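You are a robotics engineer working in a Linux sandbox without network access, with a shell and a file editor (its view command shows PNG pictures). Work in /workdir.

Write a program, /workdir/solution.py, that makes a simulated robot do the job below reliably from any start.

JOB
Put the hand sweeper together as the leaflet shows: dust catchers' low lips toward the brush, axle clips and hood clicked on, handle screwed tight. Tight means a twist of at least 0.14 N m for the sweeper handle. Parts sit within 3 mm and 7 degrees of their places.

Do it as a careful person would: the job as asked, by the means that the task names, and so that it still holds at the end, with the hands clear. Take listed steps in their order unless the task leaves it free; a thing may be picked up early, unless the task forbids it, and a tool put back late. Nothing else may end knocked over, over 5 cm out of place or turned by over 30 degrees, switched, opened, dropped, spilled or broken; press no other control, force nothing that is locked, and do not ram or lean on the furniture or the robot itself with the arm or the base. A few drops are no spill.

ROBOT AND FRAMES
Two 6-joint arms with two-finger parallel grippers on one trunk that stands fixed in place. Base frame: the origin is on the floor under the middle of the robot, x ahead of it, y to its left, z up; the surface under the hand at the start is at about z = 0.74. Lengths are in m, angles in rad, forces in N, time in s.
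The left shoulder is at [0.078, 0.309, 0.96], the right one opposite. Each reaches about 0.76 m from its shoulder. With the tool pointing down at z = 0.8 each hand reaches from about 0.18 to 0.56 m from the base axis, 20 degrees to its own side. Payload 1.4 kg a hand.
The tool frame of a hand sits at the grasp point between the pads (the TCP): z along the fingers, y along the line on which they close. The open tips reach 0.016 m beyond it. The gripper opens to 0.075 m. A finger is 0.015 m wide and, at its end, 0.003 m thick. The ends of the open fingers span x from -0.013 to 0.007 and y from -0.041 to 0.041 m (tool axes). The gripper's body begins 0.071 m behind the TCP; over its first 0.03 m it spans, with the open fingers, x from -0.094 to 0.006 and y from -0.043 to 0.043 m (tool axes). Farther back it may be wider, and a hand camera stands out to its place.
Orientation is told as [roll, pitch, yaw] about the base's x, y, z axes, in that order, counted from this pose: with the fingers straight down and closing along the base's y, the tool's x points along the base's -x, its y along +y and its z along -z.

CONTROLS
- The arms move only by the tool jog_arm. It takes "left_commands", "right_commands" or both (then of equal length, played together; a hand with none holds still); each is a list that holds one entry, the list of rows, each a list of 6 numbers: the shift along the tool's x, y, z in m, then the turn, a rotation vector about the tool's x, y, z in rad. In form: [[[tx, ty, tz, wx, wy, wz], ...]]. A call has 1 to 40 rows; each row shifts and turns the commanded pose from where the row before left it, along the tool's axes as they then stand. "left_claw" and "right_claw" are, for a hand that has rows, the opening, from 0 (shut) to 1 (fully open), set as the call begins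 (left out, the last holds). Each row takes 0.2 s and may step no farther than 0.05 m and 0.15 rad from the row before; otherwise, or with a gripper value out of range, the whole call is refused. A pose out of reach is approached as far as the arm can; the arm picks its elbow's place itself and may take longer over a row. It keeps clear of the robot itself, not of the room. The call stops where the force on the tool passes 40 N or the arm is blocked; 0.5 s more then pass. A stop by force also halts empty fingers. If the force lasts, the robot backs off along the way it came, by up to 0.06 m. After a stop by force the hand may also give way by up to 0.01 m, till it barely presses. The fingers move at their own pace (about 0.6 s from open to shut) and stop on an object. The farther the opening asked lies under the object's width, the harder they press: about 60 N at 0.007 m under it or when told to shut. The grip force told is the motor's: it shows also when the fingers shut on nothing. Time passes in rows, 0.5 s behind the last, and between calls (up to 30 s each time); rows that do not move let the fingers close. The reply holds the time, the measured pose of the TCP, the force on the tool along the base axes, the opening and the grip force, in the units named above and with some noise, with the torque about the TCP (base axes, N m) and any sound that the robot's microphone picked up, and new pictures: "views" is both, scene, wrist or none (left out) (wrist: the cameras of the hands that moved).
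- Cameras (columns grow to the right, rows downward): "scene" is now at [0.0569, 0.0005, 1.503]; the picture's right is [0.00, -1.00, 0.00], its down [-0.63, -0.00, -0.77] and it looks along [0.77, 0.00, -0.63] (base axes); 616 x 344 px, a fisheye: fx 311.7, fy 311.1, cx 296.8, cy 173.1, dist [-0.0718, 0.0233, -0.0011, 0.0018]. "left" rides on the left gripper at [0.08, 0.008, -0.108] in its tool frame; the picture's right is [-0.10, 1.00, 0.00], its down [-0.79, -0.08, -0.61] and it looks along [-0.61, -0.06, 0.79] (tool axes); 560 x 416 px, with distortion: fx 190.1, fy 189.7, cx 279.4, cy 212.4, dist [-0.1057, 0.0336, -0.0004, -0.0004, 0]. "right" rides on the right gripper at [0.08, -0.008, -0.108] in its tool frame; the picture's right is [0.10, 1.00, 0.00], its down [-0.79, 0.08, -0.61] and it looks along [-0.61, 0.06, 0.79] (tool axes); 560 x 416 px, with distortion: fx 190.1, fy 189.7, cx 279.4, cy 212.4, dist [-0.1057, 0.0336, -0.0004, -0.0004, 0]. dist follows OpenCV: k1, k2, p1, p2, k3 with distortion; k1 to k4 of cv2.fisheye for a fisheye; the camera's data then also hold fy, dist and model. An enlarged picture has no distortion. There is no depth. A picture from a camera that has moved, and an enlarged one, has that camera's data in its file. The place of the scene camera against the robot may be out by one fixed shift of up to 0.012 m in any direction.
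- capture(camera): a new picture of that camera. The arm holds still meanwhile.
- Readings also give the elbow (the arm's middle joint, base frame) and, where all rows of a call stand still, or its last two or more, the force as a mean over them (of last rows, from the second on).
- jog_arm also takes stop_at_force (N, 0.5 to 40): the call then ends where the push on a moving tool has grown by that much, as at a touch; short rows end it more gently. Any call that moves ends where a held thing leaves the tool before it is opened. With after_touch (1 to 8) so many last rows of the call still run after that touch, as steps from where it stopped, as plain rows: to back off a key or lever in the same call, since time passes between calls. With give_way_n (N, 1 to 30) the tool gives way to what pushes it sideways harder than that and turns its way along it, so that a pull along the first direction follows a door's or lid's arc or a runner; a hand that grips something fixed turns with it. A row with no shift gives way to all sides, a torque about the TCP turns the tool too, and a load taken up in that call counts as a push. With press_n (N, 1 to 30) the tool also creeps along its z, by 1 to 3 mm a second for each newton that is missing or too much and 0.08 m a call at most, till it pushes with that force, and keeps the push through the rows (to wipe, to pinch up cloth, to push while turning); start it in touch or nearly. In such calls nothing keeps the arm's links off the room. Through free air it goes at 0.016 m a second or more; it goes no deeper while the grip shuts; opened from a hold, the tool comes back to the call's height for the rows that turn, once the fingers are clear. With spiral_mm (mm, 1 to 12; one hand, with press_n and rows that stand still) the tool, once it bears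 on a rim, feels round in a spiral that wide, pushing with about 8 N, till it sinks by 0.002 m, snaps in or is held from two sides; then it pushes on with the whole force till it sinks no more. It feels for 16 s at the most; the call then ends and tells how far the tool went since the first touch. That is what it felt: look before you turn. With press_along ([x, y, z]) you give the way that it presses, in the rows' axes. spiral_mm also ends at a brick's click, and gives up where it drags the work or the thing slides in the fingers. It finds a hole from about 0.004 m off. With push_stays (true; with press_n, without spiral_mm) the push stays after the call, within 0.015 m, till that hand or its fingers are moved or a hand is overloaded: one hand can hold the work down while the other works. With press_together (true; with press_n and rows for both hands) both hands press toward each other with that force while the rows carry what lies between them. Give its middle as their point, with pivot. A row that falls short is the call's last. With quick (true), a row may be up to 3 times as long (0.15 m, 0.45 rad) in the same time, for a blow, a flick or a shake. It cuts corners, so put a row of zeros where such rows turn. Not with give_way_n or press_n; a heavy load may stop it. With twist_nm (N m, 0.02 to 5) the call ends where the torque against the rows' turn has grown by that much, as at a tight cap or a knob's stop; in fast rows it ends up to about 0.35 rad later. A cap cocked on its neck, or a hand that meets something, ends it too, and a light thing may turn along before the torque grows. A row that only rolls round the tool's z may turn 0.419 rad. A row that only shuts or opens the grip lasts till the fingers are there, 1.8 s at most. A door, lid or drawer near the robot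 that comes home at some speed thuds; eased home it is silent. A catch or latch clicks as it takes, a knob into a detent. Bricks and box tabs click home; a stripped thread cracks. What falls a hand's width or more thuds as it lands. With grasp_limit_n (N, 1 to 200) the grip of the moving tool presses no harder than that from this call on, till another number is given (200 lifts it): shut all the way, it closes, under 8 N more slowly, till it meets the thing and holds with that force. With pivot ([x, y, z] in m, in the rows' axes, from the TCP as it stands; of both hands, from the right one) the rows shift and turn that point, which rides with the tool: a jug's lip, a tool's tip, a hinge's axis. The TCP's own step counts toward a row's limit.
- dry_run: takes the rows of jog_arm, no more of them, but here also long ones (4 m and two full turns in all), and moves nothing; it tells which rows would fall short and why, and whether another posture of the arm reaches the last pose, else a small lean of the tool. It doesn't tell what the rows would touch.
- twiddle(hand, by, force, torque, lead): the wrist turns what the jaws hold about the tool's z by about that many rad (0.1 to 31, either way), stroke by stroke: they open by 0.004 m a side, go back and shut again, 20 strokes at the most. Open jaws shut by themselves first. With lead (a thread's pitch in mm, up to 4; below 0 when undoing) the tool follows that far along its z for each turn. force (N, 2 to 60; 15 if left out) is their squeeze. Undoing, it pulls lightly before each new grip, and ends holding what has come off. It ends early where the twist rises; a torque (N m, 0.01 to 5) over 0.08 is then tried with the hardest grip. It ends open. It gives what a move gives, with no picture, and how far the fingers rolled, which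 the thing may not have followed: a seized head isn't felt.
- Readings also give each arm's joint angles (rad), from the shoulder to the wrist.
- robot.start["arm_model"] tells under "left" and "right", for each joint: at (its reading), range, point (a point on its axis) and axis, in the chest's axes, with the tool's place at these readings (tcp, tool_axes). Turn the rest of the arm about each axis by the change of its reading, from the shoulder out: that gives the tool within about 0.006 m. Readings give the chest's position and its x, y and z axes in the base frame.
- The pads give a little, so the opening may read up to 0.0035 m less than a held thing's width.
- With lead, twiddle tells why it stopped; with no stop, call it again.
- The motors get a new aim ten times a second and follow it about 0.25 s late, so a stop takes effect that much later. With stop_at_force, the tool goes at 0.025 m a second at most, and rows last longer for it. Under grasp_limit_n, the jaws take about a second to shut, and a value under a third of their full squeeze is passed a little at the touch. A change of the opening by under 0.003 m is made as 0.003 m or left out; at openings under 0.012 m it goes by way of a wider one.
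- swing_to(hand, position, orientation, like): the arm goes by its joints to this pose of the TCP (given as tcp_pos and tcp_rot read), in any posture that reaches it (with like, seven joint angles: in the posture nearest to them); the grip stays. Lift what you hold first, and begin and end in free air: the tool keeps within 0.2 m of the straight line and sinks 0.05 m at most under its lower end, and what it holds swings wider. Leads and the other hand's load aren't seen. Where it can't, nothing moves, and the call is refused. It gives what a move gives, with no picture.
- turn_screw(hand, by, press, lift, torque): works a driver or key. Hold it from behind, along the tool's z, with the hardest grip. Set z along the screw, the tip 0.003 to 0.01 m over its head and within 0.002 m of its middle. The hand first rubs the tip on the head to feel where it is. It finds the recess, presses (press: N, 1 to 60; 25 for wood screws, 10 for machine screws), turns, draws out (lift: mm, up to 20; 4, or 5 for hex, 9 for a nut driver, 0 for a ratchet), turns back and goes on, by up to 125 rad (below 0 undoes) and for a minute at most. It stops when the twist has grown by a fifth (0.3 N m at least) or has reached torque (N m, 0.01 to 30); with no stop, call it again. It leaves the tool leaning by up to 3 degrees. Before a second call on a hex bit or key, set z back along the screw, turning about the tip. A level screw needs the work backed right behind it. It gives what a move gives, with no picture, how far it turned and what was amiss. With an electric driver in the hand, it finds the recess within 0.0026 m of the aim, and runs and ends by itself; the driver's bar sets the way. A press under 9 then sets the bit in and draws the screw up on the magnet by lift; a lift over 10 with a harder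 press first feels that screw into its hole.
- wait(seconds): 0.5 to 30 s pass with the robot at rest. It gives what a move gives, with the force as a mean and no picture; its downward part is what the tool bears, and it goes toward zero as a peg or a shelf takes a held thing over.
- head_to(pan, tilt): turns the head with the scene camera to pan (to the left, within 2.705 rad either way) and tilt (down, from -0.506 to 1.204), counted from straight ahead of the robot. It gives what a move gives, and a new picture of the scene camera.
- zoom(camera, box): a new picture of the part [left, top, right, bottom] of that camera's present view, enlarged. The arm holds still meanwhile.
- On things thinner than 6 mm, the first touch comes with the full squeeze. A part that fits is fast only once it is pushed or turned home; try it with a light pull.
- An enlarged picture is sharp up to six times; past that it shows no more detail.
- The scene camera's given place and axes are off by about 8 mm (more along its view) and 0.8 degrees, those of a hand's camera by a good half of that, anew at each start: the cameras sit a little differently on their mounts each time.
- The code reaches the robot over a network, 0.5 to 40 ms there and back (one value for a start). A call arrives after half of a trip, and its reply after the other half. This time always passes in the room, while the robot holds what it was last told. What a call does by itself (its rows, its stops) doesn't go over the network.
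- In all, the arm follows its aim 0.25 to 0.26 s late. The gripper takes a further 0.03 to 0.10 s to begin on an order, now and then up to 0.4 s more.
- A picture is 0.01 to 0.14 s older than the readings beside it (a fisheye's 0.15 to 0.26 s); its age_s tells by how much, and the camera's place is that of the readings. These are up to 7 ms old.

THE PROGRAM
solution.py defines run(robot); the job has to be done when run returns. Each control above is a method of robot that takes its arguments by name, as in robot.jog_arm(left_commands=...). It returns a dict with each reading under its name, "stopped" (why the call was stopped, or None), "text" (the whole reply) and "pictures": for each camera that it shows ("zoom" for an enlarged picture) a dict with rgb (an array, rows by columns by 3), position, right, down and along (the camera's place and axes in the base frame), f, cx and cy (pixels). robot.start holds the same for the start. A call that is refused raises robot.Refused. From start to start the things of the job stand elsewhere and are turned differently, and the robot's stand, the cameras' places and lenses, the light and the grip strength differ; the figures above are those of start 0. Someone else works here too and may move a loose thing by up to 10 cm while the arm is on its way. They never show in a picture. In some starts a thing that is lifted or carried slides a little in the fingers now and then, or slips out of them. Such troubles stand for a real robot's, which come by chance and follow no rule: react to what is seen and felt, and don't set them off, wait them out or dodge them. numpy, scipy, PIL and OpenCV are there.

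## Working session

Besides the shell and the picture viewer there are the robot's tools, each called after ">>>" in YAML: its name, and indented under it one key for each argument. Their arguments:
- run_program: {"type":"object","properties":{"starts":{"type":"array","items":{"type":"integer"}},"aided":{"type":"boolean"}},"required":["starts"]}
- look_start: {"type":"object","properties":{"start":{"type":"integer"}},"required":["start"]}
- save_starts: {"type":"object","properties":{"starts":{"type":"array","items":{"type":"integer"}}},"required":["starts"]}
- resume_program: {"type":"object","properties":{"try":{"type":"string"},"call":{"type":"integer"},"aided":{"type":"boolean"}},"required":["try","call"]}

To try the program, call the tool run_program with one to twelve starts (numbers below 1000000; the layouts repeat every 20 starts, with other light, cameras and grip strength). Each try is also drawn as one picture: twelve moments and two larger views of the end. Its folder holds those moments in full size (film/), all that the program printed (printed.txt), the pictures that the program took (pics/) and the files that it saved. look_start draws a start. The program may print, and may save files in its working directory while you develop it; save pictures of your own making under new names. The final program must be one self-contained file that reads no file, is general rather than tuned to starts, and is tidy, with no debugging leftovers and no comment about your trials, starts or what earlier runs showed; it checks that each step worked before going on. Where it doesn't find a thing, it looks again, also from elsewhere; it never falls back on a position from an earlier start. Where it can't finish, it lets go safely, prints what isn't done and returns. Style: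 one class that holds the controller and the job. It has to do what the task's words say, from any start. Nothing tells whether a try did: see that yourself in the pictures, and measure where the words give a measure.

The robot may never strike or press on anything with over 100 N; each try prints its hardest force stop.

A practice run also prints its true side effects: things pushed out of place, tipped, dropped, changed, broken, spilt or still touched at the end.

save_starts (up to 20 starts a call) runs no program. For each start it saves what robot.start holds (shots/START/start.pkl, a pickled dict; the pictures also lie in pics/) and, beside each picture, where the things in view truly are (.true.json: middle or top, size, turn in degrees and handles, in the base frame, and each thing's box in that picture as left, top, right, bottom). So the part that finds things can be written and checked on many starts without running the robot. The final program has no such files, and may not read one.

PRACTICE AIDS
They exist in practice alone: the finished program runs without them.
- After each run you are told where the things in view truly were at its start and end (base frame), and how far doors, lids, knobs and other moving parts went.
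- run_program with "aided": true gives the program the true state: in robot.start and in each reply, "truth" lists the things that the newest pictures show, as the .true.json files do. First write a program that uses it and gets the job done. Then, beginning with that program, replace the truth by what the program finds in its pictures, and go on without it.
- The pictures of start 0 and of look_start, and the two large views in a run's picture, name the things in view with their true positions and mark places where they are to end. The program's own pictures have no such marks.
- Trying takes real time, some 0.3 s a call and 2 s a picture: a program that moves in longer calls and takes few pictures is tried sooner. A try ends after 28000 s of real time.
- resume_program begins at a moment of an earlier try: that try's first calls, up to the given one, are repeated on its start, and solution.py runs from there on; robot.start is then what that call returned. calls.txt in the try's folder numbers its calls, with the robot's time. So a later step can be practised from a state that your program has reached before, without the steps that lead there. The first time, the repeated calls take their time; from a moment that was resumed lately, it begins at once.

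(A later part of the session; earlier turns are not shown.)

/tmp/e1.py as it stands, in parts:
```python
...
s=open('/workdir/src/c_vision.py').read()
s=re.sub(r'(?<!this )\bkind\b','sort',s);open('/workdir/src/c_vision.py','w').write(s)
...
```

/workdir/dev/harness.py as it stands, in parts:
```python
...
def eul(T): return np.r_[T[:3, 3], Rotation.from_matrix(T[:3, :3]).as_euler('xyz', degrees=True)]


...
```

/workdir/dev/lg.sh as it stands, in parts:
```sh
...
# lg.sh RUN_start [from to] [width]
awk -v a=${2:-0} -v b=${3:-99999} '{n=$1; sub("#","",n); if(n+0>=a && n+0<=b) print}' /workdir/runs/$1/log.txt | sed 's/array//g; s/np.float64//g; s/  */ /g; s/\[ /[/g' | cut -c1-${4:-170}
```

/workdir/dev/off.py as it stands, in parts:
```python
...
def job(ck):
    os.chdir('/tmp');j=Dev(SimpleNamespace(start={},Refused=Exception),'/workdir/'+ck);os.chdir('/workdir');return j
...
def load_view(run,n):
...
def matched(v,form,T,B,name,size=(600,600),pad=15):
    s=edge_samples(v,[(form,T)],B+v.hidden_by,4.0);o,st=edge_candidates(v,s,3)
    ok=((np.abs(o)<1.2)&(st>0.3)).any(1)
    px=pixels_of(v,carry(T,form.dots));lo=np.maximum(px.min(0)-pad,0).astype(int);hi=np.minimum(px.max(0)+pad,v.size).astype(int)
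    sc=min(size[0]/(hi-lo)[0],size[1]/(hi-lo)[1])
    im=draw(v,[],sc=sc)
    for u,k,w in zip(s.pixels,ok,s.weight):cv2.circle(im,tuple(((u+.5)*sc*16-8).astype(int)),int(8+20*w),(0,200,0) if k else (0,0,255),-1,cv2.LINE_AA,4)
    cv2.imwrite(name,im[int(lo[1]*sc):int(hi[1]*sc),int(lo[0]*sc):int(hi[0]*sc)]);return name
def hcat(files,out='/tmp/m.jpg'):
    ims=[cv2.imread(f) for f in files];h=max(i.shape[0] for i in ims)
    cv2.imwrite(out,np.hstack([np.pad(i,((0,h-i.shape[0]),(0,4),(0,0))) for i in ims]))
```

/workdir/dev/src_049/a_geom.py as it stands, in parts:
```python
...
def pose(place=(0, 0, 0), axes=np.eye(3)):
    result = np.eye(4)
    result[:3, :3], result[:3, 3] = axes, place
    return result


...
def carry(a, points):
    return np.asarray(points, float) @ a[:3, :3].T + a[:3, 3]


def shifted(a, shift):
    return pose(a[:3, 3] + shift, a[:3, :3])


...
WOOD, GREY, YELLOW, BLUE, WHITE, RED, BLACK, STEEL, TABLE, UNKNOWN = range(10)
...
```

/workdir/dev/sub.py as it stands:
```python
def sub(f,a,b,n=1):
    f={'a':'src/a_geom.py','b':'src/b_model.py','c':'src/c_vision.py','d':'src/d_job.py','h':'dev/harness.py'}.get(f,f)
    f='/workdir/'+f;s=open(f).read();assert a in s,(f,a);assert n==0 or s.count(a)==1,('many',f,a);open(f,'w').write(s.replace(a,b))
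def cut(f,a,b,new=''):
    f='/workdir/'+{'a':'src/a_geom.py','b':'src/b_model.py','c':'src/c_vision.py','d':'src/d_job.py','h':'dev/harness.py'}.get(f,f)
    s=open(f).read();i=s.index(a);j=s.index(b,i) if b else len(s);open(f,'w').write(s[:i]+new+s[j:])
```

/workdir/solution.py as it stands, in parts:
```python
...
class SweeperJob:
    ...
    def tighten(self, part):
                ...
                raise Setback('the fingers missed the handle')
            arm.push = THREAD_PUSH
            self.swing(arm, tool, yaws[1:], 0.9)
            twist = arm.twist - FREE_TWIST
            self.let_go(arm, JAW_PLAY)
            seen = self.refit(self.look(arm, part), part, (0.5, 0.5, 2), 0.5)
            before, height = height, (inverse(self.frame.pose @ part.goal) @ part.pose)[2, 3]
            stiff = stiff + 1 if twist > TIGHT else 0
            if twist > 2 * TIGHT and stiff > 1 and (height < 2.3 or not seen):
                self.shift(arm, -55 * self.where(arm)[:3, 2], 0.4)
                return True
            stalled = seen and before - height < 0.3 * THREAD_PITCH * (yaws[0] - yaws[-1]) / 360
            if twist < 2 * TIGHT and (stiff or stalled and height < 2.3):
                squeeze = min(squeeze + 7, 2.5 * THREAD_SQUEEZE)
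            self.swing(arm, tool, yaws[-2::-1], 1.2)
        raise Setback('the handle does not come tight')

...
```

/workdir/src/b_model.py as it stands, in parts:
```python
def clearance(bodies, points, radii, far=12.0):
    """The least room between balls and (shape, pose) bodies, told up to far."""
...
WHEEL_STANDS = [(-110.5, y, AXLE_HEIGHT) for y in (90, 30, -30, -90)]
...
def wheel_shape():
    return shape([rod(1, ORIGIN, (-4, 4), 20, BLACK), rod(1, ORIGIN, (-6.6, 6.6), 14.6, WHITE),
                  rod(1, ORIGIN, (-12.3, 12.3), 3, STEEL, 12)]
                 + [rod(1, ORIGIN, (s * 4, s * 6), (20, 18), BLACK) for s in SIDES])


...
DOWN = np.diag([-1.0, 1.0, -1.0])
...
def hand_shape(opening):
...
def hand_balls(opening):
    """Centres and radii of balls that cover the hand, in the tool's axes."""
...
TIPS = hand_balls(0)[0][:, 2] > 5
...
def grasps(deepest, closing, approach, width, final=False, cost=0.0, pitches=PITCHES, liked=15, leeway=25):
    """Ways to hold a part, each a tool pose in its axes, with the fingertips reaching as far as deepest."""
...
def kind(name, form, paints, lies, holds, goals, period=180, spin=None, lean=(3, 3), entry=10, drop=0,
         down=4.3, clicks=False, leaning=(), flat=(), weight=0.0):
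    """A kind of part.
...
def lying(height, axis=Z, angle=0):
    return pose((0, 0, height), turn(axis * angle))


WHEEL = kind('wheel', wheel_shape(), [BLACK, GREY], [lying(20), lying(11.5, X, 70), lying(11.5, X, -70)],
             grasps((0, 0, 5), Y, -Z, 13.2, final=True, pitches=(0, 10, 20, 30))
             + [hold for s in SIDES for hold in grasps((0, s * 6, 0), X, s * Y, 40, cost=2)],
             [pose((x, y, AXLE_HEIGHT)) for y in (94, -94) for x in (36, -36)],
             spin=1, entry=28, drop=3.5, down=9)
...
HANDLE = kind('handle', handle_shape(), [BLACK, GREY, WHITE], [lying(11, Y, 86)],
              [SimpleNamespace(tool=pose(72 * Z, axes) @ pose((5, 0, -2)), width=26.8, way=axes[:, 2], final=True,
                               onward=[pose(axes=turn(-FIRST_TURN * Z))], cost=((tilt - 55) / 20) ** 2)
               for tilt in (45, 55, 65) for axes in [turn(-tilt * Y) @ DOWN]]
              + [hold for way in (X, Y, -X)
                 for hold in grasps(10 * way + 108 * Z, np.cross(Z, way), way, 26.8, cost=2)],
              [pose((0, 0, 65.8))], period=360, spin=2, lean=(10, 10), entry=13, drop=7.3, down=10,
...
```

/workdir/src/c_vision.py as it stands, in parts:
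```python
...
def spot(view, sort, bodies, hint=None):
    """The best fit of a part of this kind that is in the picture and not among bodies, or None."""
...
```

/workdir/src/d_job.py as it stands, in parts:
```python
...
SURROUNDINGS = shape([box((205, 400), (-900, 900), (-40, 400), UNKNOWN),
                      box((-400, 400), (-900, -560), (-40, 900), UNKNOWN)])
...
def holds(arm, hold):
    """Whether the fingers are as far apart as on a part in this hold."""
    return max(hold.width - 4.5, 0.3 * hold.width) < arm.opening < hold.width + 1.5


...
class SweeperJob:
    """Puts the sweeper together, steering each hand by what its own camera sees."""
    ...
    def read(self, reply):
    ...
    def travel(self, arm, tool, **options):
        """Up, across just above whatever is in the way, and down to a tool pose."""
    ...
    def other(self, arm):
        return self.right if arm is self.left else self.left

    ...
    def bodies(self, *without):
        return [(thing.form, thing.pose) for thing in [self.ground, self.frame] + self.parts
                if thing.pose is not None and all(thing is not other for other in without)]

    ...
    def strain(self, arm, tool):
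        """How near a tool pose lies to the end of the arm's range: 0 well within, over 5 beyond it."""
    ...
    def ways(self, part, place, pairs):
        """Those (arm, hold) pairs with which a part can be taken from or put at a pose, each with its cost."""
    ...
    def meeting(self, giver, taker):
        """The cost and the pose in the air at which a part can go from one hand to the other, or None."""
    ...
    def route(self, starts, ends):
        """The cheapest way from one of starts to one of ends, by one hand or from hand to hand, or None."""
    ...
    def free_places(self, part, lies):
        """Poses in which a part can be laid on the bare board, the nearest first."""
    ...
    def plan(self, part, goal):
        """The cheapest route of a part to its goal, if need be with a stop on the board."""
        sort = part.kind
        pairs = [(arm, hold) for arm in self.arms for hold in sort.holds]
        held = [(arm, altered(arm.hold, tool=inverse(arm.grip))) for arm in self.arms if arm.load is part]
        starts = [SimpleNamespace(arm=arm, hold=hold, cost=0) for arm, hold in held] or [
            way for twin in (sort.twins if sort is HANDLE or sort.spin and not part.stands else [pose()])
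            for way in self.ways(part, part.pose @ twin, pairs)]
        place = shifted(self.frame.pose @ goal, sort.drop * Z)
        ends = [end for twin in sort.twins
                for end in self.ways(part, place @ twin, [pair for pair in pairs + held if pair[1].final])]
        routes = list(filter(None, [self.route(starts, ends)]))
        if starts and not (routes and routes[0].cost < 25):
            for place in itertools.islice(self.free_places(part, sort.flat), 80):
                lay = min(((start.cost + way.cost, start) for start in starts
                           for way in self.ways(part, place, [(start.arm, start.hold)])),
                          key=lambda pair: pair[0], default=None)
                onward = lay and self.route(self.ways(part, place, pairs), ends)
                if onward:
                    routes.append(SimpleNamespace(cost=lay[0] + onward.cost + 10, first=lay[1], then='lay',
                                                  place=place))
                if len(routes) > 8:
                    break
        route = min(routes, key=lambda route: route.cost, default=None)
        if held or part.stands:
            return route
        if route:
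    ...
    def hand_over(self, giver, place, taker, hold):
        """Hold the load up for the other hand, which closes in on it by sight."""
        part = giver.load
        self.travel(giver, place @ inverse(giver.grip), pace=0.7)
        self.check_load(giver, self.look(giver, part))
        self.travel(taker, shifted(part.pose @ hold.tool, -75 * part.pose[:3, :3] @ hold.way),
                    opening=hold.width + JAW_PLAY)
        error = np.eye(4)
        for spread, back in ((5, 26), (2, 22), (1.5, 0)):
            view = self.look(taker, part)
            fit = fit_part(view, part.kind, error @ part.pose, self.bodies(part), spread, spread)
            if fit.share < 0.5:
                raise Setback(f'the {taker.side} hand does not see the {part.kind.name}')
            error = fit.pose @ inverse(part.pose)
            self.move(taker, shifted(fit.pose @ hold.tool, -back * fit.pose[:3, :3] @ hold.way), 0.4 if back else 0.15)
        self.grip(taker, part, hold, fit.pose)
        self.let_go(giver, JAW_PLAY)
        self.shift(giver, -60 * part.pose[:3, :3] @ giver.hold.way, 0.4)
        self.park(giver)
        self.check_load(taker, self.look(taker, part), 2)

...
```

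```bash
cd /workdir; f(){ awk "/DROPPED $2/{f=1} /FAILED/{if(f)exit} f" runs/050_start$1/log.txt | grep -E "SETBACK|spotted|TRUTH|plan|PICK|PULL|find|LET GO|stopped" | sed 's/np.float64//g; s/  */ /g; s/\[(0.*)\]//' | cut -c1-170  | head -22; }; f 93 wheel; echo; f 82 "brush comb"
```

```text
#25 t74 SETBACK dropped
#27 t78 plan wheel (0.1, 'left', 'put', array([76., 94., 24., 0., 0., 0.])) cpu 0.3
#27 t78 PICK left wheel [-110.63 90.06 20.51 -0.01 15. -0.01] tool [-0.01 -5. -0. ]
#29 t82 find wheel  None
#29 t82 SETBACK the wheel is not where it was
#34 t92 spotted [('wheel', None)]
#36 t109 spotted [('wheel', None)]
#38 t111 spotted [('wheel', None)]
#40 t117 spotted [('wheel', None)]
#43 t127 spotted [('wheel', None)]
#45 t130 spotted [('wheel', None)]
#47 t134 spotted [('wheel', None)]
#47 t134 TRUTH [([-74.0, 118.0, 11.0], 19.0, 0), ([-99.0, 21.0, 19.0], 0.0, 90), ([-99.0, -39.0, 19.0], 0.0, 90), ([-99.0, -99.0, 19.0], 0.0, 90)]
#47 t134 SETBACK no wheel is found within reach
#52 t142 spotted [('wheel', None)]
#54 t156 spotted [('wheel', None)]
#56 t158 spotted [('wheel', None)]
#58 t164 spotted [('wheel', None)]
#61 t174 spotted [('wheel', None)]
#63 t176 spotted [('wheel', None)]
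#65 t180 spotted [('wheel', None)]
#65 t180 TRUTH [([-73.0, 117.0, 12.0], 19.0, 0), ([-98.0, 20.0, 20.0], 0.0, 90), ([-98.0, -40.0, 20.0], 0.0, 90), ([-98.0, -100.0, 20.0], 0.0, 90)]

#161 t335 SETBACK dropped
#163 t342 plan brush comb (3.5, 'left', 'put', array([65.03, 0. , 17.51, 0.01, -0.01, 0.04])) cpu 0.1
#163 t342 PICK left brush comb [ -55.26 -265.31 2.1 -0.03 0.06 -0.01] tool [ -0.04 -47.94 0.02]
#165 t348 find brush comb  [ -57.41 -264.87 11.54 -139.36 89.94 -139.75]
#165 t348 SETBACK the brush comb lies otherwise than it seemed
#167 t361 plan brush comb (12.8, 'right', 'pass', array([-104.13, -157.69, 113.73, -40.38, 47.79, 19.86])) cpu 0.3
#167 t361 PICK right brush comb [ -57.41 -264.87 11.54 -139.36 89.94 -139.75] tool [ 0.05 -9.96 89.6 ]
#169 t366 find brush comb [(1.0, 75), (0.0, 0), (1.0, 75), (0.0, 0)] [ -57.25 -265.11 11.74 16.24 89.77 15.86]
#177 t376 plan brush comb (9.0, 'right', 'pass', array([-104.87, -158. , 114.08, -40.4 , 47.55, 19.55])) cpu 0.1
#186 t397 SETBACK the left arm stopped: row 2 (row 2: the arm would meet the other arm; short by 0.007 m and 0.0 rad)
#192 t413 plan brush comb (9.0, 'right', 'pass', array([-105.5 , -158.95, 116.35, -40.29, 47.56, 19.55])) cpu 0.1
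#200 t436 SETBACK the left arm stopped: row 1 (row 1: the arm would meet the other arm; short by 0.004 m and 0.0 rad)
#206 t451 plan brush comb (9.0, 'right', 'pass', array([-105.55, -159.12, 116.92, -40.23, 47.59, 19.67])) cpu 0.1
#214 t474 SETBACK the left arm stopped: row 1 (row 1: the arm would meet the other arm; short by 0.004 m and 0.017 rad)
```

```bash
cd /workdir; cat > /tmp/e.py <<'EOF'
exec(open('/workdir/dev/sub.py').read())
sub('b',"WHEEL = kind('wheel', wheel_shape(), [BLACK, GREY], [lying(20), lying(11.5, X, 70), lying(11.5, X, -70)],",
"WHEEL = kind('wheel', wheel_shape(), [BLACK, GREY, WHITE],\n             [lying(20), lying(11.5, X, 70), lying(11.5, X, -70), lying(12.3, X, 90)],")
sub('b',"""              + [hold for way in (X, Y, -X)
                 for hold in grasps(10 * way + 108 * Z, np.cross(Z, way), way, 26.8, cost=2)],""",
"""              + [hold for z in (108, 66) for hold in grasps(10 * X + z * Z, Y, X, 26.8, cost=2)],""")
sub('d',"""        part = giver.load
        self.travel(giver""","""        part = giver.load
        part.failed[taker.side, id(hold)] += 3
        self.travel(giver""")
EOF
python3 /tmp/e.py; cat > /tmp/t.py <<'EOF'
exec(open('/workdir/dev/off.py').read())
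ims=[]
for n in (29,33,34):
    try: v=load_view('050_start93',n)
    except Exception as e: print(n,e); continue
    f=spot(v,WHEEL,v.bodies,pose(WHEEL_STANDS[0]))
    print(n,f and (f.share,f.count,eul(f.pose)))
    ims.append(matched(v,WHEEL.form,f.pose,v.bodies,f'/tmp/w{n}.jpg',(300,300),40))
hcat(ims)
for run,P in (('80',[49.18,-313.23,8,0,88.6,-12]),('80',[80.5,-337.7,11,0,86,44.6]),('87',[78,-331,17,0,89,25]),('87',[12.3,-263.9,15,0,89,0]),('96',[83,-335,9,0,88,40]),('94',[103.8,-339,9.4,0,93,5]),('94',[93,-345.3,11,0,86,30])):
    ck=sorted(glob.glob(f'runs/050_start{run}/ck/*.pkl'),key=lambda f:int(os.path.basename(f)[:-4]))[-1]
    j=job(ck);p=next(p for p in j.parts if p.kind is HANDLE);p.pose=pose(P[:3],Rotation.from_euler('xyz',P[3:],degrees=True).as_matrix());p.stands=False;p.drags=0;p.awkward=False
    j.plan(p,HANDLE.goals[0])
EOF
python3 /tmp/t.py
```

```text
29 (np.float64(0.9779917076580458), 207, array([-85.7 , 126.86,  12.43,  89.88,  -0.09,  48.24]))
33 (np.float64(0.6084429595205637), 108, array([-87.33, 125.97,  11.49, -70.11,   0.01, 121.18]))
34 (0.0, 0, array([-110.5,   90. ,   20.5,    0. ,    0. ,    0. ]))Traceback (most recent call last):
  File "/tmp/t.py", line 8, in <module>
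    ims.append(matched(v,WHEEL.form,f.pose,v.bodies,f'/tmp/w{n}.jpg',(300,300),40))
               ~~~~~~~^^^^^^^^^^^^^^^^^^^^^^^^^^^^^^^^^^^^^^^^^^^^^^^^^^^^^^^^^^^^
  File "<string>", line 31, in matched
  File "<string>", line 12, in draw
cv2.error: OpenCV(4.12.0) /io/opencv/modules/imgproc/src/resize.cpp:4211: error: (-215:Assertion failed) inv_scale_x > 0 in function 'resize'
```

View /tmp/m.jpg

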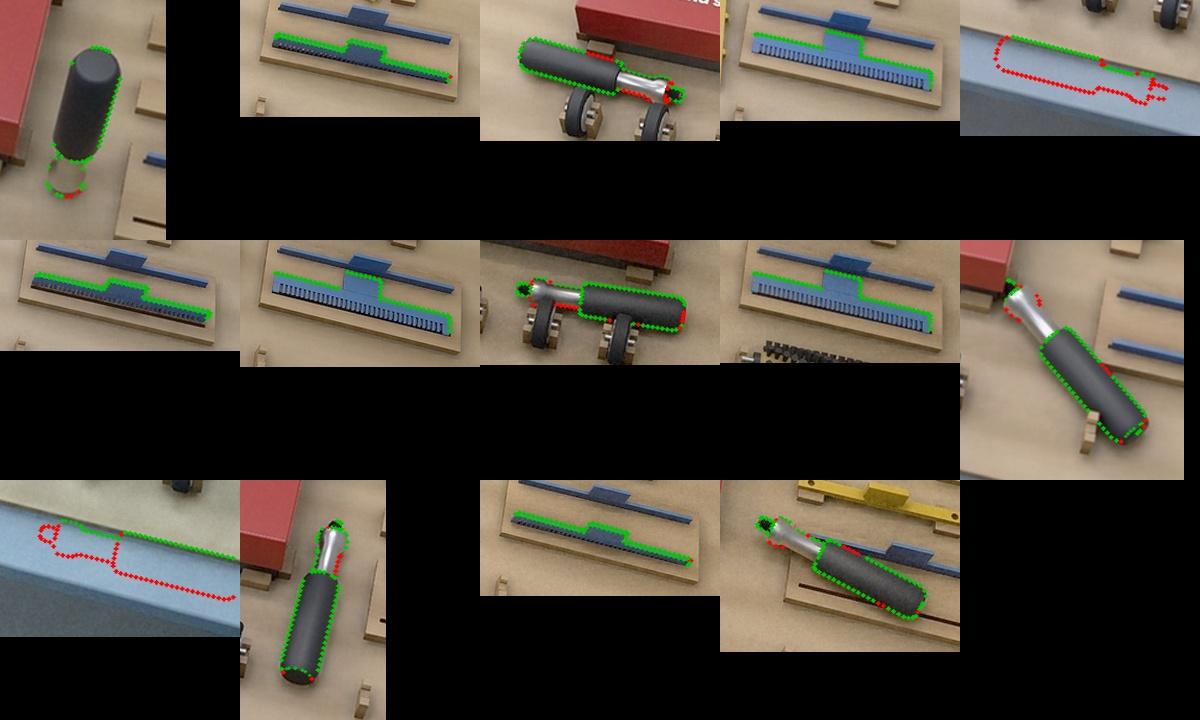

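```bash
cd /workdir; sed -i 's/for n in (29,33,34)/for n in (29,33)/' /tmp/t.py; python3 /tmp/t.py
```

```text
29 (np.float64(0.9779917076580458), 207, array([-85.7 , 126.86,  12.43,  89.88,  -0.09,  48.24]))
33 (np.float64(0.6084429595205637), 108, array([-87.33, 125.97,  11.49, -70.11,   0.01, 121.18]))
#322 t0 plan handle (np.float64(33.3), 'right', 'drag', array([  -6.49, -296.11,   11.  ,   -0.  ,   86.  ,   -6.05])) cpu 3.1
#322 t0 plan handle (np.float64(32.1), 'right', 'drag', array([  20.15, -323.92,   11.  ,   -0.  ,   86.  ,   13.61])) cpu 2.4
#402 t0 plan handle (np.float64(33.5), 'right', 'drag', array([  20.42, -300.23,   11.  ,    0.  ,   86.  ,   -5.99])) cpu 3.2
#402 t0 plan handle (np.float64(33.9), 'right', 'drag', array([ -45.09, -246.16,   11.  ,    0.  ,   86.  ,   -7.71])) cpu 4.8
#400 t0 plan handle (np.float64(31.7), 'right', 'drag', array([  22.82, -322.4 ,   11.  ,    0.  ,   86.  ,   11.52])) cpu 2.2
#280 t0 plan handle None cpu 0.4
#280 t0 plan handle None cpu 0.5
```

```bash
cd /workdir; cat > /tmp/t.py <<'EOF'
exec(open('/workdir/dev/off.py').read())
for run,P in (('80',[49.18,-313.23,11,0,86,-12]),('80',[80.5,-337.7,11,0,86,44.6]),('87',[12.3,-263.9,15,0,89,0]),('94',[103.8,-339,9.4,0,93,5])):
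    ck=sorted(glob.glob(f'runs/050_start{run}/ck/*.pkl'),key=lambda f:int(os.path.basename(f)[:-4]))[-1]
    j=job(ck);p=next(p for p in j.parts if p.kind is HANDLE);p.pose=pose(P[:3],Rotation.from_euler('xyz',P[3:],degrees=True).as_matrix());p.stands=False;p.drags=2;p.awkward=False
    pairs=[(a,h) for a in j.arms for h in HANDLE.holds]
    w=[w for t in HANDLE.twins for w in j.ways(p,p.pose@t,pairs)]
    print(len(w),sorted((round(x.cost,1),round(x.hold.tool[2,3])) for x in w)[:5])
    for h in HANDLE.holds[19:]:
        tool=p.pose@h.tool;c,r=hand_balls(40);B=j.bodies(p)+[(SURROUNDINGS,pose())]
        if j.strain(j.right,tool)<12:print('  ',eul(tool@pose(axes=DOWN)).round(),round(j.strain(j.right,tool),1),round(clearance(B,carry(tool,c[~TIPS]),r[~TIPS],8),1),round(clearance(B,carry(tool,c[TIPS])+3*Z,r[TIPS],8),1))
    j.plan(p,HANDLE.goals[0])
EOF
python3 /tmp/t.py
```

```text
2 [(6.0, 100), (9.8, 99)]
   [ 111. -326.   21.    0.   -4.  -12.] 9.2 -6.4 -5.1
   [ 109. -326.   22.    0.  -14.  -12.] 3.9 2.4 -4.4
   [ 108. -326.   22.    0.  -24.  -12.] 0 2.7 -3.9
   [ 107. -325.   22.    0.  -34.  -12.] 0 2.9 -4.0
   [ 105. -325.   21.    0.  -44.  -12.] 0 1.2 -4.2
   [ 105. -325.   21.   -0.  -52.  -12.] 0 -0.5 -3.7
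#322 t0 plan handle (np.float64(34.8), 'right', 'drag', array([  -6.23, -296.12,   11.  ,   -0.  ,   86.  ,   -6.04])) cpu 10.2
15 [(2.4, 59), (3.0, 58), (3.5, 61), (3.6, 59), (3.7, 57)]
   [ 124. -294.   22.   -0.  -14.   45.] 7.0 -10.3 4.8
   [ 123. -296.   22.   -0.  -24.   45.] 1.8 1.7 5.6
   [ 122. -297.   22.    0.  -34.   45.] 0 8 7.1
   [ 121. -297.   21.    0.  -44.   45.] 0 8 8
   [ 121. -298.   21.   -0.  -52.   45.] 0 8 8
#322 t0 plan handle (np.float64(32.1), 'right', 'drag', array([  20.15, -323.92,   11.  ,   -0.  ,   86.  ,   13.61])) cpu 5.2
13 [(2.0, 61), (2.4, 59), (2.4, 101), (3.0, 58), (4.3, 61)]
   [  76. -264.   22.    0.   -1.    0.] 9.1 8 1.2
   [  74. -264.   23.    0.  -11.    0.] 3.5 8 1.6
   [  73. -264.   23.    0.  -21.    0.] 0 8 3.7
   [  71. -264.   23.    0.  -31.    0.] 0 8 4.3
   [  70. -264.   22.    0.  -41.    0.] 0 8 3.9
   [  69. -264.   22.    0.  -49.    0.] 0 4.5 3.7
#402 t0 plan handle (np.float64(33.9), 'right', 'drag', array([ -45.09, -246.16,   11.  ,    0.  ,   86.  ,   -7.71])) cpu 10.4
1 [(8.5, 57)]
   [ 165. -334.   13.    0.  -17.    5.] 10.6 -38.5 1.1
   [ 163. -334.   13.    0.  -27.    5.] 4.8 -21.3 2.0
   [ 162. -334.   13.   -0.  -37.    5.] 0 -2.7 3.2
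   [ 161. -334.   12.    0.  -45.    5.] 0 3.5 3.3
#280 t0 plan handle None cpu 0.8
```

```bash
cd /workdir; cat > /tmp/e.py <<'EOF'
exec(open('/workdir/dev/sub.py').read())
sub('b',"""              + [hold for z in (108, 66) for hold in grasps(10 * X + z * Z, Y, X, 26.8, cost=2)],""",
"""              + [hold for way, z in ((X, 66), (X, 108), (Y, 108), (-X, 108))
                 for hold in grasps(10 * way + z * Z, np.cross(Z, way), way, 26.8, cost=2)],""")
sub('d',"""        starts = [SimpleNamespace(arm=arm, hold=hold, cost=0) for arm, hold in held] or [
            way for twin in (sort.twins if sort is HANDLE or sort.spin and not part.stands else [pose()])
            for way in self.ways(part, part.pose @ twin, pairs)]
""","""        rolls = sort.twins if sort is HANDLE or sort.spin and not part.stands else [pose()]
        starts = [SimpleNamespace(arm=arm, hold=hold, cost=0) for arm, hold in held] or [
            way for roll in rolls for way in self.ways(part, part.pose @ roll, pairs)]
""")
sub('d',"""                onward = lay and self.route(self.ways(part, place, pairs), ends)
""","""                onward = lay and self.route([way for roll in rolls for way in self.ways(part, place @ roll, pairs)],
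                                            ends)
""")
EOF
python3 /tmp/e.py; sed -i 's/for h in HANDLE.holds\[19:\]/for h in []/; s/p.drags=2/p.drags=0/' /tmp/t.py; sed -i "s/('94',\[103.8/('87',[78,-331,17,0,89,25]),('96',[83,-335,9,0,88,40]),('94',[103.8/" /tmp/t.py; python3 /tmp/t.py
```

```text
6 [(6.0, 100), (6.0, 100), (6.0, 100), (9.8, 99), (9.8, 99)]
#322 t0 plan handle (np.float64(34.8), 'right', 'drag', array([  -6.23, -296.12,   11.  ,   -0.  ,   86.  ,   -6.04])) cpu 9.6
23 [(2.4, 59), (3.0, 58), (3.5, 61), (3.6, 59), (3.7, 57)]
#322 t0 plan handle (np.float64(32.1), 'right', 'drag', array([  20.15, -323.92,   11.  ,   -0.  ,   86.  ,   13.61])) cpu 3.4
19 [(2.0, 61), (2.4, 59), (2.4, 101), (2.4, 101), (2.4, 101)]
#402 t0 plan handle (np.float64(33.9), 'right', 'drag', array([ -45.09, -246.16,   11.  ,    0.  ,   86.  ,   -7.71])) cpu 11.6
15 [(3.0, 58), (3.7, 99), (3.7, 99), (3.7, 99), (5.3, 100)]
#402 t0 plan handle (np.float64(33.5), 'right', 'drag', array([  20.42, -300.23,   11.  ,    0.  ,   86.  ,   -5.99])) cpu 7.6
3 [(3.0, 58), (3.7, 57), (3.7, 59)]
#400 t0 plan handle (np.float64(31.7), 'right', 'drag', array([  22.82, -322.4 ,   11.  ,    0.  ,   86.  ,   11.52])) cpu 3.0
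1 [(8.5, 57)]
#280 t0 plan handle None cpu 1.5
```

```bash
cd /workdir; cat > /tmp/t2.py <<'EOF'
exec(open('/workdir/dev/off.py').read())
run,P='80',[80.5,-337.7,11,0,86,44.6]
ck=sorted(glob.glob(f'runs/050_start{run}/ck/*.pkl'),key=lambda f:int(os.path.basename(f)[:-4]))[-1]
j=job(ck);p=next(p for p in j.parts if p.kind is HANDLE);p.pose=pose(P[:3],Rotation.from_euler('xyz',P[3:],degrees=True).as_matrix());p.stands=False;p.drags=2;p.awkward=False
pairs=[(a,h) for a in j.arms for h in HANDLE.holds]
starts=[w for t in HANDLE.twins for w in j.ways(p,p.pose@t,pairs)]
place=shifted(j.frame.pose@HANDLE.goals[0],7.3*Z)
ends=[e for t in HANDLE.twins for e in j.ways(p,place@t,[q for q in pairs if q[1].final])]
print(len(ends),collections.Counter((e.arm.side,HANDLE.holds.index(e.hold)) for e in ends) if 0 else {(e.arm.side,round(e.hold.cost,2)) for e in ends})
for pl in itertools.islice(j.free_places(p,HANDLE.flat),14):
    lay=[1 for s in starts for w in j.ways(p,pl,[(s.arm,s.hold)])]
    w=[w for t in HANDLE.twins for w in j.ways(p,pl@t,pairs)]
    r=j.route(w,ends)
    print(eul(pl).round(),len(lay),len(w),r and r.cost)
print('hands apart')
for g in HANDLE.holds[3:]:
    o=[]
    for h in HANDLE.holds[:3]:
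        c,r=hand_balls(40);o.append(round(clearance([(hand_shape(40),g.tool)],carry(h.tool,c),r)))
    if max(o)>=7:print(g.way,g.tool[:3,3].round(),round(g.cost,1),o,[bool(j.meeting(SimpleNamespace(arm=a,hold=g),SimpleNamespace(arm=j.other(a),hold=h))) for a in j.arms for h in HANDLE.holds[:3]])
EOF
python3 /tmp/t2.py
```

```text
38 {('right', 0.25), ('right', 0.0), ('left', 0.0), ('left', 0.25)}
[ -40. -144.   11.    0.   86.    0.] 0 18 None
[   0. -144.   11.    0.   86.  180.] 0 147 None
[-80.  72.  11.  -0.  86.  90.] 0 117 None
[-40. 144.  11.   0.  86.   0.] 0 16 None
[-40. 144.  11.  -0.  86.  30.] 0 72 None
[-40. 144.  11.  -0.  86.  60.] 0 76 0.6598635888586681
[-40. 144.  11.  -0.  86.  90.] 0 123 0.0
[-40. 216.  11.   0.  86. 120.] 0 204 4.558975323626582
[-40. 216.  11.   0.  86. -30.] 0 57 None
[-40. 252.  11.   0.  86.   0.] 0 72 None
[-40. 252.  11.  -0.  86.  30.] 0 69 None
[-40. 252.  11.  -0.  86.  60.] 0 92 None
[-40. 252.  11.  -0.  86.  90.] 0 119 0.5
[-40. 252.  11.   0.  86. 120.] 0 196 0.0
hands apart
```

```bash
cd /workdir; cat > /tmp/e.py <<'EOF'
exec(open('/workdir/dev/sub.py').read())
sub('b',"""              + [hold for way, z in ((X, 66), (X, 108), (Y, 108), (-X, 108))
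                 for hold in grasps(10 * way + z * Z, np.cross(Z, way), way, 26.8, cost=2)],""",
"""              + [hold for z in (66, 108) for hold in grasps((10, 0, z), Y, X, 26.8, cost=2)],""")
sub('d',"""        rolls = sort.twins if sort is HANDLE or sort.spin and not part.stands else [pose()]
        starts = [SimpleNamespace(arm=arm, hold=hold, cost=0) for arm, hold in held] or [
            way for roll in rolls for way in self.ways(part, part.pose @ roll, pairs)]
""","""        starts = [SimpleNamespace(arm=arm, hold=hold, cost=0) for arm, hold in held] or [
            way for twin in (sort.twins if sort is HANDLE or sort.spin and not part.stands else [pose()])
            for way in self.ways(part, part.pose @ twin, pairs)]
""")
sub('d',"""                onward = lay and self.route([way for roll in rolls for way in self.ways(part, place @ roll, pairs)],
                                            ends)
""","""                onward = lay and self.route(self.ways(part, place, pairs), ends)
""")
EOF
python3 /tmp/e.py; diff -r dev/src_047 src | grep -c '^[<>]'; diff dev/src_049/d_job.py src/d_job.py; diff dev/src_049/b_model.py src/b_model.py
cat > final.sh <<'EOF'
#!/bin/sh
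cd /workdir; cat src/*.py > solution.py; printf '\n\ndef run(robot):\n    SweeperJob(robot).run()\n' >> solution.py
python3 -c "import ast;ast.parse(open('solution.py').read())"; python3 -m pyflakes solution.py; python3 -m pycodestyle --max-line-length=120 solution.py 2>/dev/null | head -20
EOF
chmod +x final.sh; ./final.sh; tail -25 solution.py; wc solution.py
```

```text
231
42c42
<     misses = (gap(seat, upright(sort, place @ twin, seat[:3, 2])) for twin in sort.twins)
---
>     misses = (gap(seat, rolled(sort, place @ twin, seat)) for twin in sort.twins)
67,68c67,69
<         self.parts = [SimpleNamespace(kind=sort, form=sort.form, pose=stand and pose(stand), goal=None,
<                                       stands=bool(stand), awkward=False, drags=0, failed=collections.Counter())
---
>         self.parts = [SimpleNamespace(kind=sort, form=sort.form, pose=stand and pose(stand), home=stand and pose(stand),
>                                       stands=bool(stand), goal=None, awkward=False, drags=0,
>                                       failed=collections.Counter())
310c311
<                 fits = [fit for view in views for fit in [spot(view, part.kind, self.bodies())] if fit]
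---
>                 fits = filter(None, (spot(view, part.kind, self.bodies(), part.home) for view in views))
312c313
<                 if fit and fit.share > 0.5 and fit.count > 25:
---
>                 if fit and fit.share > 0.5 and fit.count * fit.share > 14:
431c432
<             part.pose = upright(part.kind, best.motion @ part.pose, part.pose[:3, 2])
---
>             part.pose = rolled(part.kind, best.motion @ part.pose, part.pose)
618c619
<         part.pose = upright(part.kind, part.pose, planned[:3, 2])
---
>         part.pose = rolled(part.kind, part.pose, planned)
629c630
<             part.pose = upright(part.kind, part.pose, planned[:3, 2])
---
>             part.pose = rolled(part.kind, part.pose, planned)
639a641
>         part.home = part.pose
681a684
>         part.failed[taker.side, id(hold)] += 3
912c915
<                     arm.load, part.pose = None, None
---
>                     arm.load, part.pose = None, part.home  # Where it was taken from is the first place to look.
970c973
<         except (Setback, self.robot.Refused) as trouble:
---
>         except Exception as trouble:  # Whatever has gone wrong, the hands must end empty and clear.
275c275,276
< WHEEL = kind('wheel', wheel_shape(), [BLACK, GREY], [lying(20), lying(11.5, X, 70), lying(11.5, X, -70)],
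---
> WHEEL = kind('wheel', wheel_shape(), [BLACK, GREY, WHITE],
>              [lying(20), lying(11.5, X, 70), lying(11.5, X, -70), lying(12.3, X, 90)],
311,313c312,314
<               + [hold for way in (X, Y, -X)
<                  for hold in grasps(10 * way + 108 * Z, np.cross(Z, way), way, 26.8, cost=2)],
<               [pose((0, 0, 65.8))], period=360, spin=2, entry=13, drop=7.3, down=10, leaning=[lying(0)], weight=0.45)
---
>               + [hold for z in (66, 108) for hold in grasps((10, 0, z), Y, X, 26.8, cost=2)],
>               [pose((0, 0, 65.8))], period=360, spin=2, lean=(10, 10), entry=13, drop=7.3, down=10,
>               leaning=[lying(0)], weight=0.45)
326,328c327,329
< def upright(sort, place, up=Z):
<     """The same pose of a round part, rolled so that its z is as near to up as can be."""
<     if sort.spin != 1 or abs(place[:3, 1] @ up) > 0.99:
---
> def rolled(sort, place, like=None):
>     """The same pose of a round part, rolled about its axis to match another pose, or else the way it lies."""
>     if sort.spin is None:
330,332c331,333
<     y = place[:3, 1]
<     x = unit(np.cross(y, up))
<     return pose(place[:3, 3], np.array([x, y, np.cross(x, y)]).T)
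---
>     axis, top = np.eye(3)[sort.spin], sort.lies[0][2, :3]
>     wanted, across = (Z if like is None else like[:3, :3] @ top) @ place[:3, :3], np.cross(axis, top)
>     return place @ pose(axes=turn(axis * math.degrees(math.atan2(wanted @ across, wanted @ np.cross(across, axis)))))
        for sort in LEAFLET:
            for goal in sort.goals:
                if not any(part.goal is goal for part in self.parts):
                    self.insist(self.advance, sort, goal)
        self.insist(self.tighten, next(part for part in self.parts if part.kind is HANDLE))

    def run(self):
        try:
            self.insist(self.get_ready)
            self.assemble()
            print('The sweeper is put together.')
        except Exception as trouble:  # Whatever has gone wrong, the hands must end empty and clear.
            left = [part.kind.name for part in self.parts if part.goal is None] or ['tightening the handle']
            print(f"Not done: {', '.join(left)} ({trouble}).")
        for arm in self.arms:
            try:
                if arm.load:
                    self.set_down(arm)
                self.park(arm)
            except (Setback, self.robot.Refused) as trouble:
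                print(f'The {arm.side} hand is not clear: {trouble}.')


def run(robot):
    SweeperJob(robot).run()
  1860  12393 100718 solution.py
python3.13: No module named pyflakes
```

```bash
cd /workdir; cat > /tmp/e.py <<'EOF'
exec(open('/workdir/dev/sub.py').read())
sub('d',"""(height < 2.3 or not seen):
                self.shift""","""(height < 2.3 or not seen):
                print(f'The handle is tight with a twist of {twist:.2f} N m.')
                self.shift""")
EOF
python3 /tmp/e.py; ./final.sh; python3 - <<'EOF'
import ast,builtins
src=open('/workdir/solution.py').read();t=ast.parse(src)
defined=set(dir(builtins))
for n in ast.walk(t):
    if isinstance(n,(ast.FunctionDef,ast.ClassDef)):defined.add(n.name)
    if isinstance(n,ast.arg):defined.add(n.arg)
    if isinstance(n,ast.Name) and isinstance(n.ctx,ast.Store):defined.add(n.id)
    if isinstance(n,ast.alias):defined.add(n.asname or n.name)
    if isinstance(n,ast.ExceptHandler) and n.name:defined.add(n.name)
used={n.id for n in ast.walk(t) if isinstance(n,ast.Name) and isinstance(n.ctx,ast.Load)}|{n.attr for n in ast.walk(t) if isinstance(n,ast.Attribute)}
print('undefined',{n.id for n in ast.walk(t) if isinstance(n,ast.Name)}-defined)
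top={n.name for n in ast.walk(t) if isinstance(n,ast.FunctionDef)}|{x.id for n in t.body if isinstance(n,ast.Assign) for x in ast.walk(n) if isinstance(x,ast.Name) and isinstance(x.ctx,ast.Store)}
print('unused',top-used)
exec(src)
EOF
cp -r src dev/src_051
```

```text
undefined set()
unused {'__init__'}
python3.13: No module named pyflakes
```

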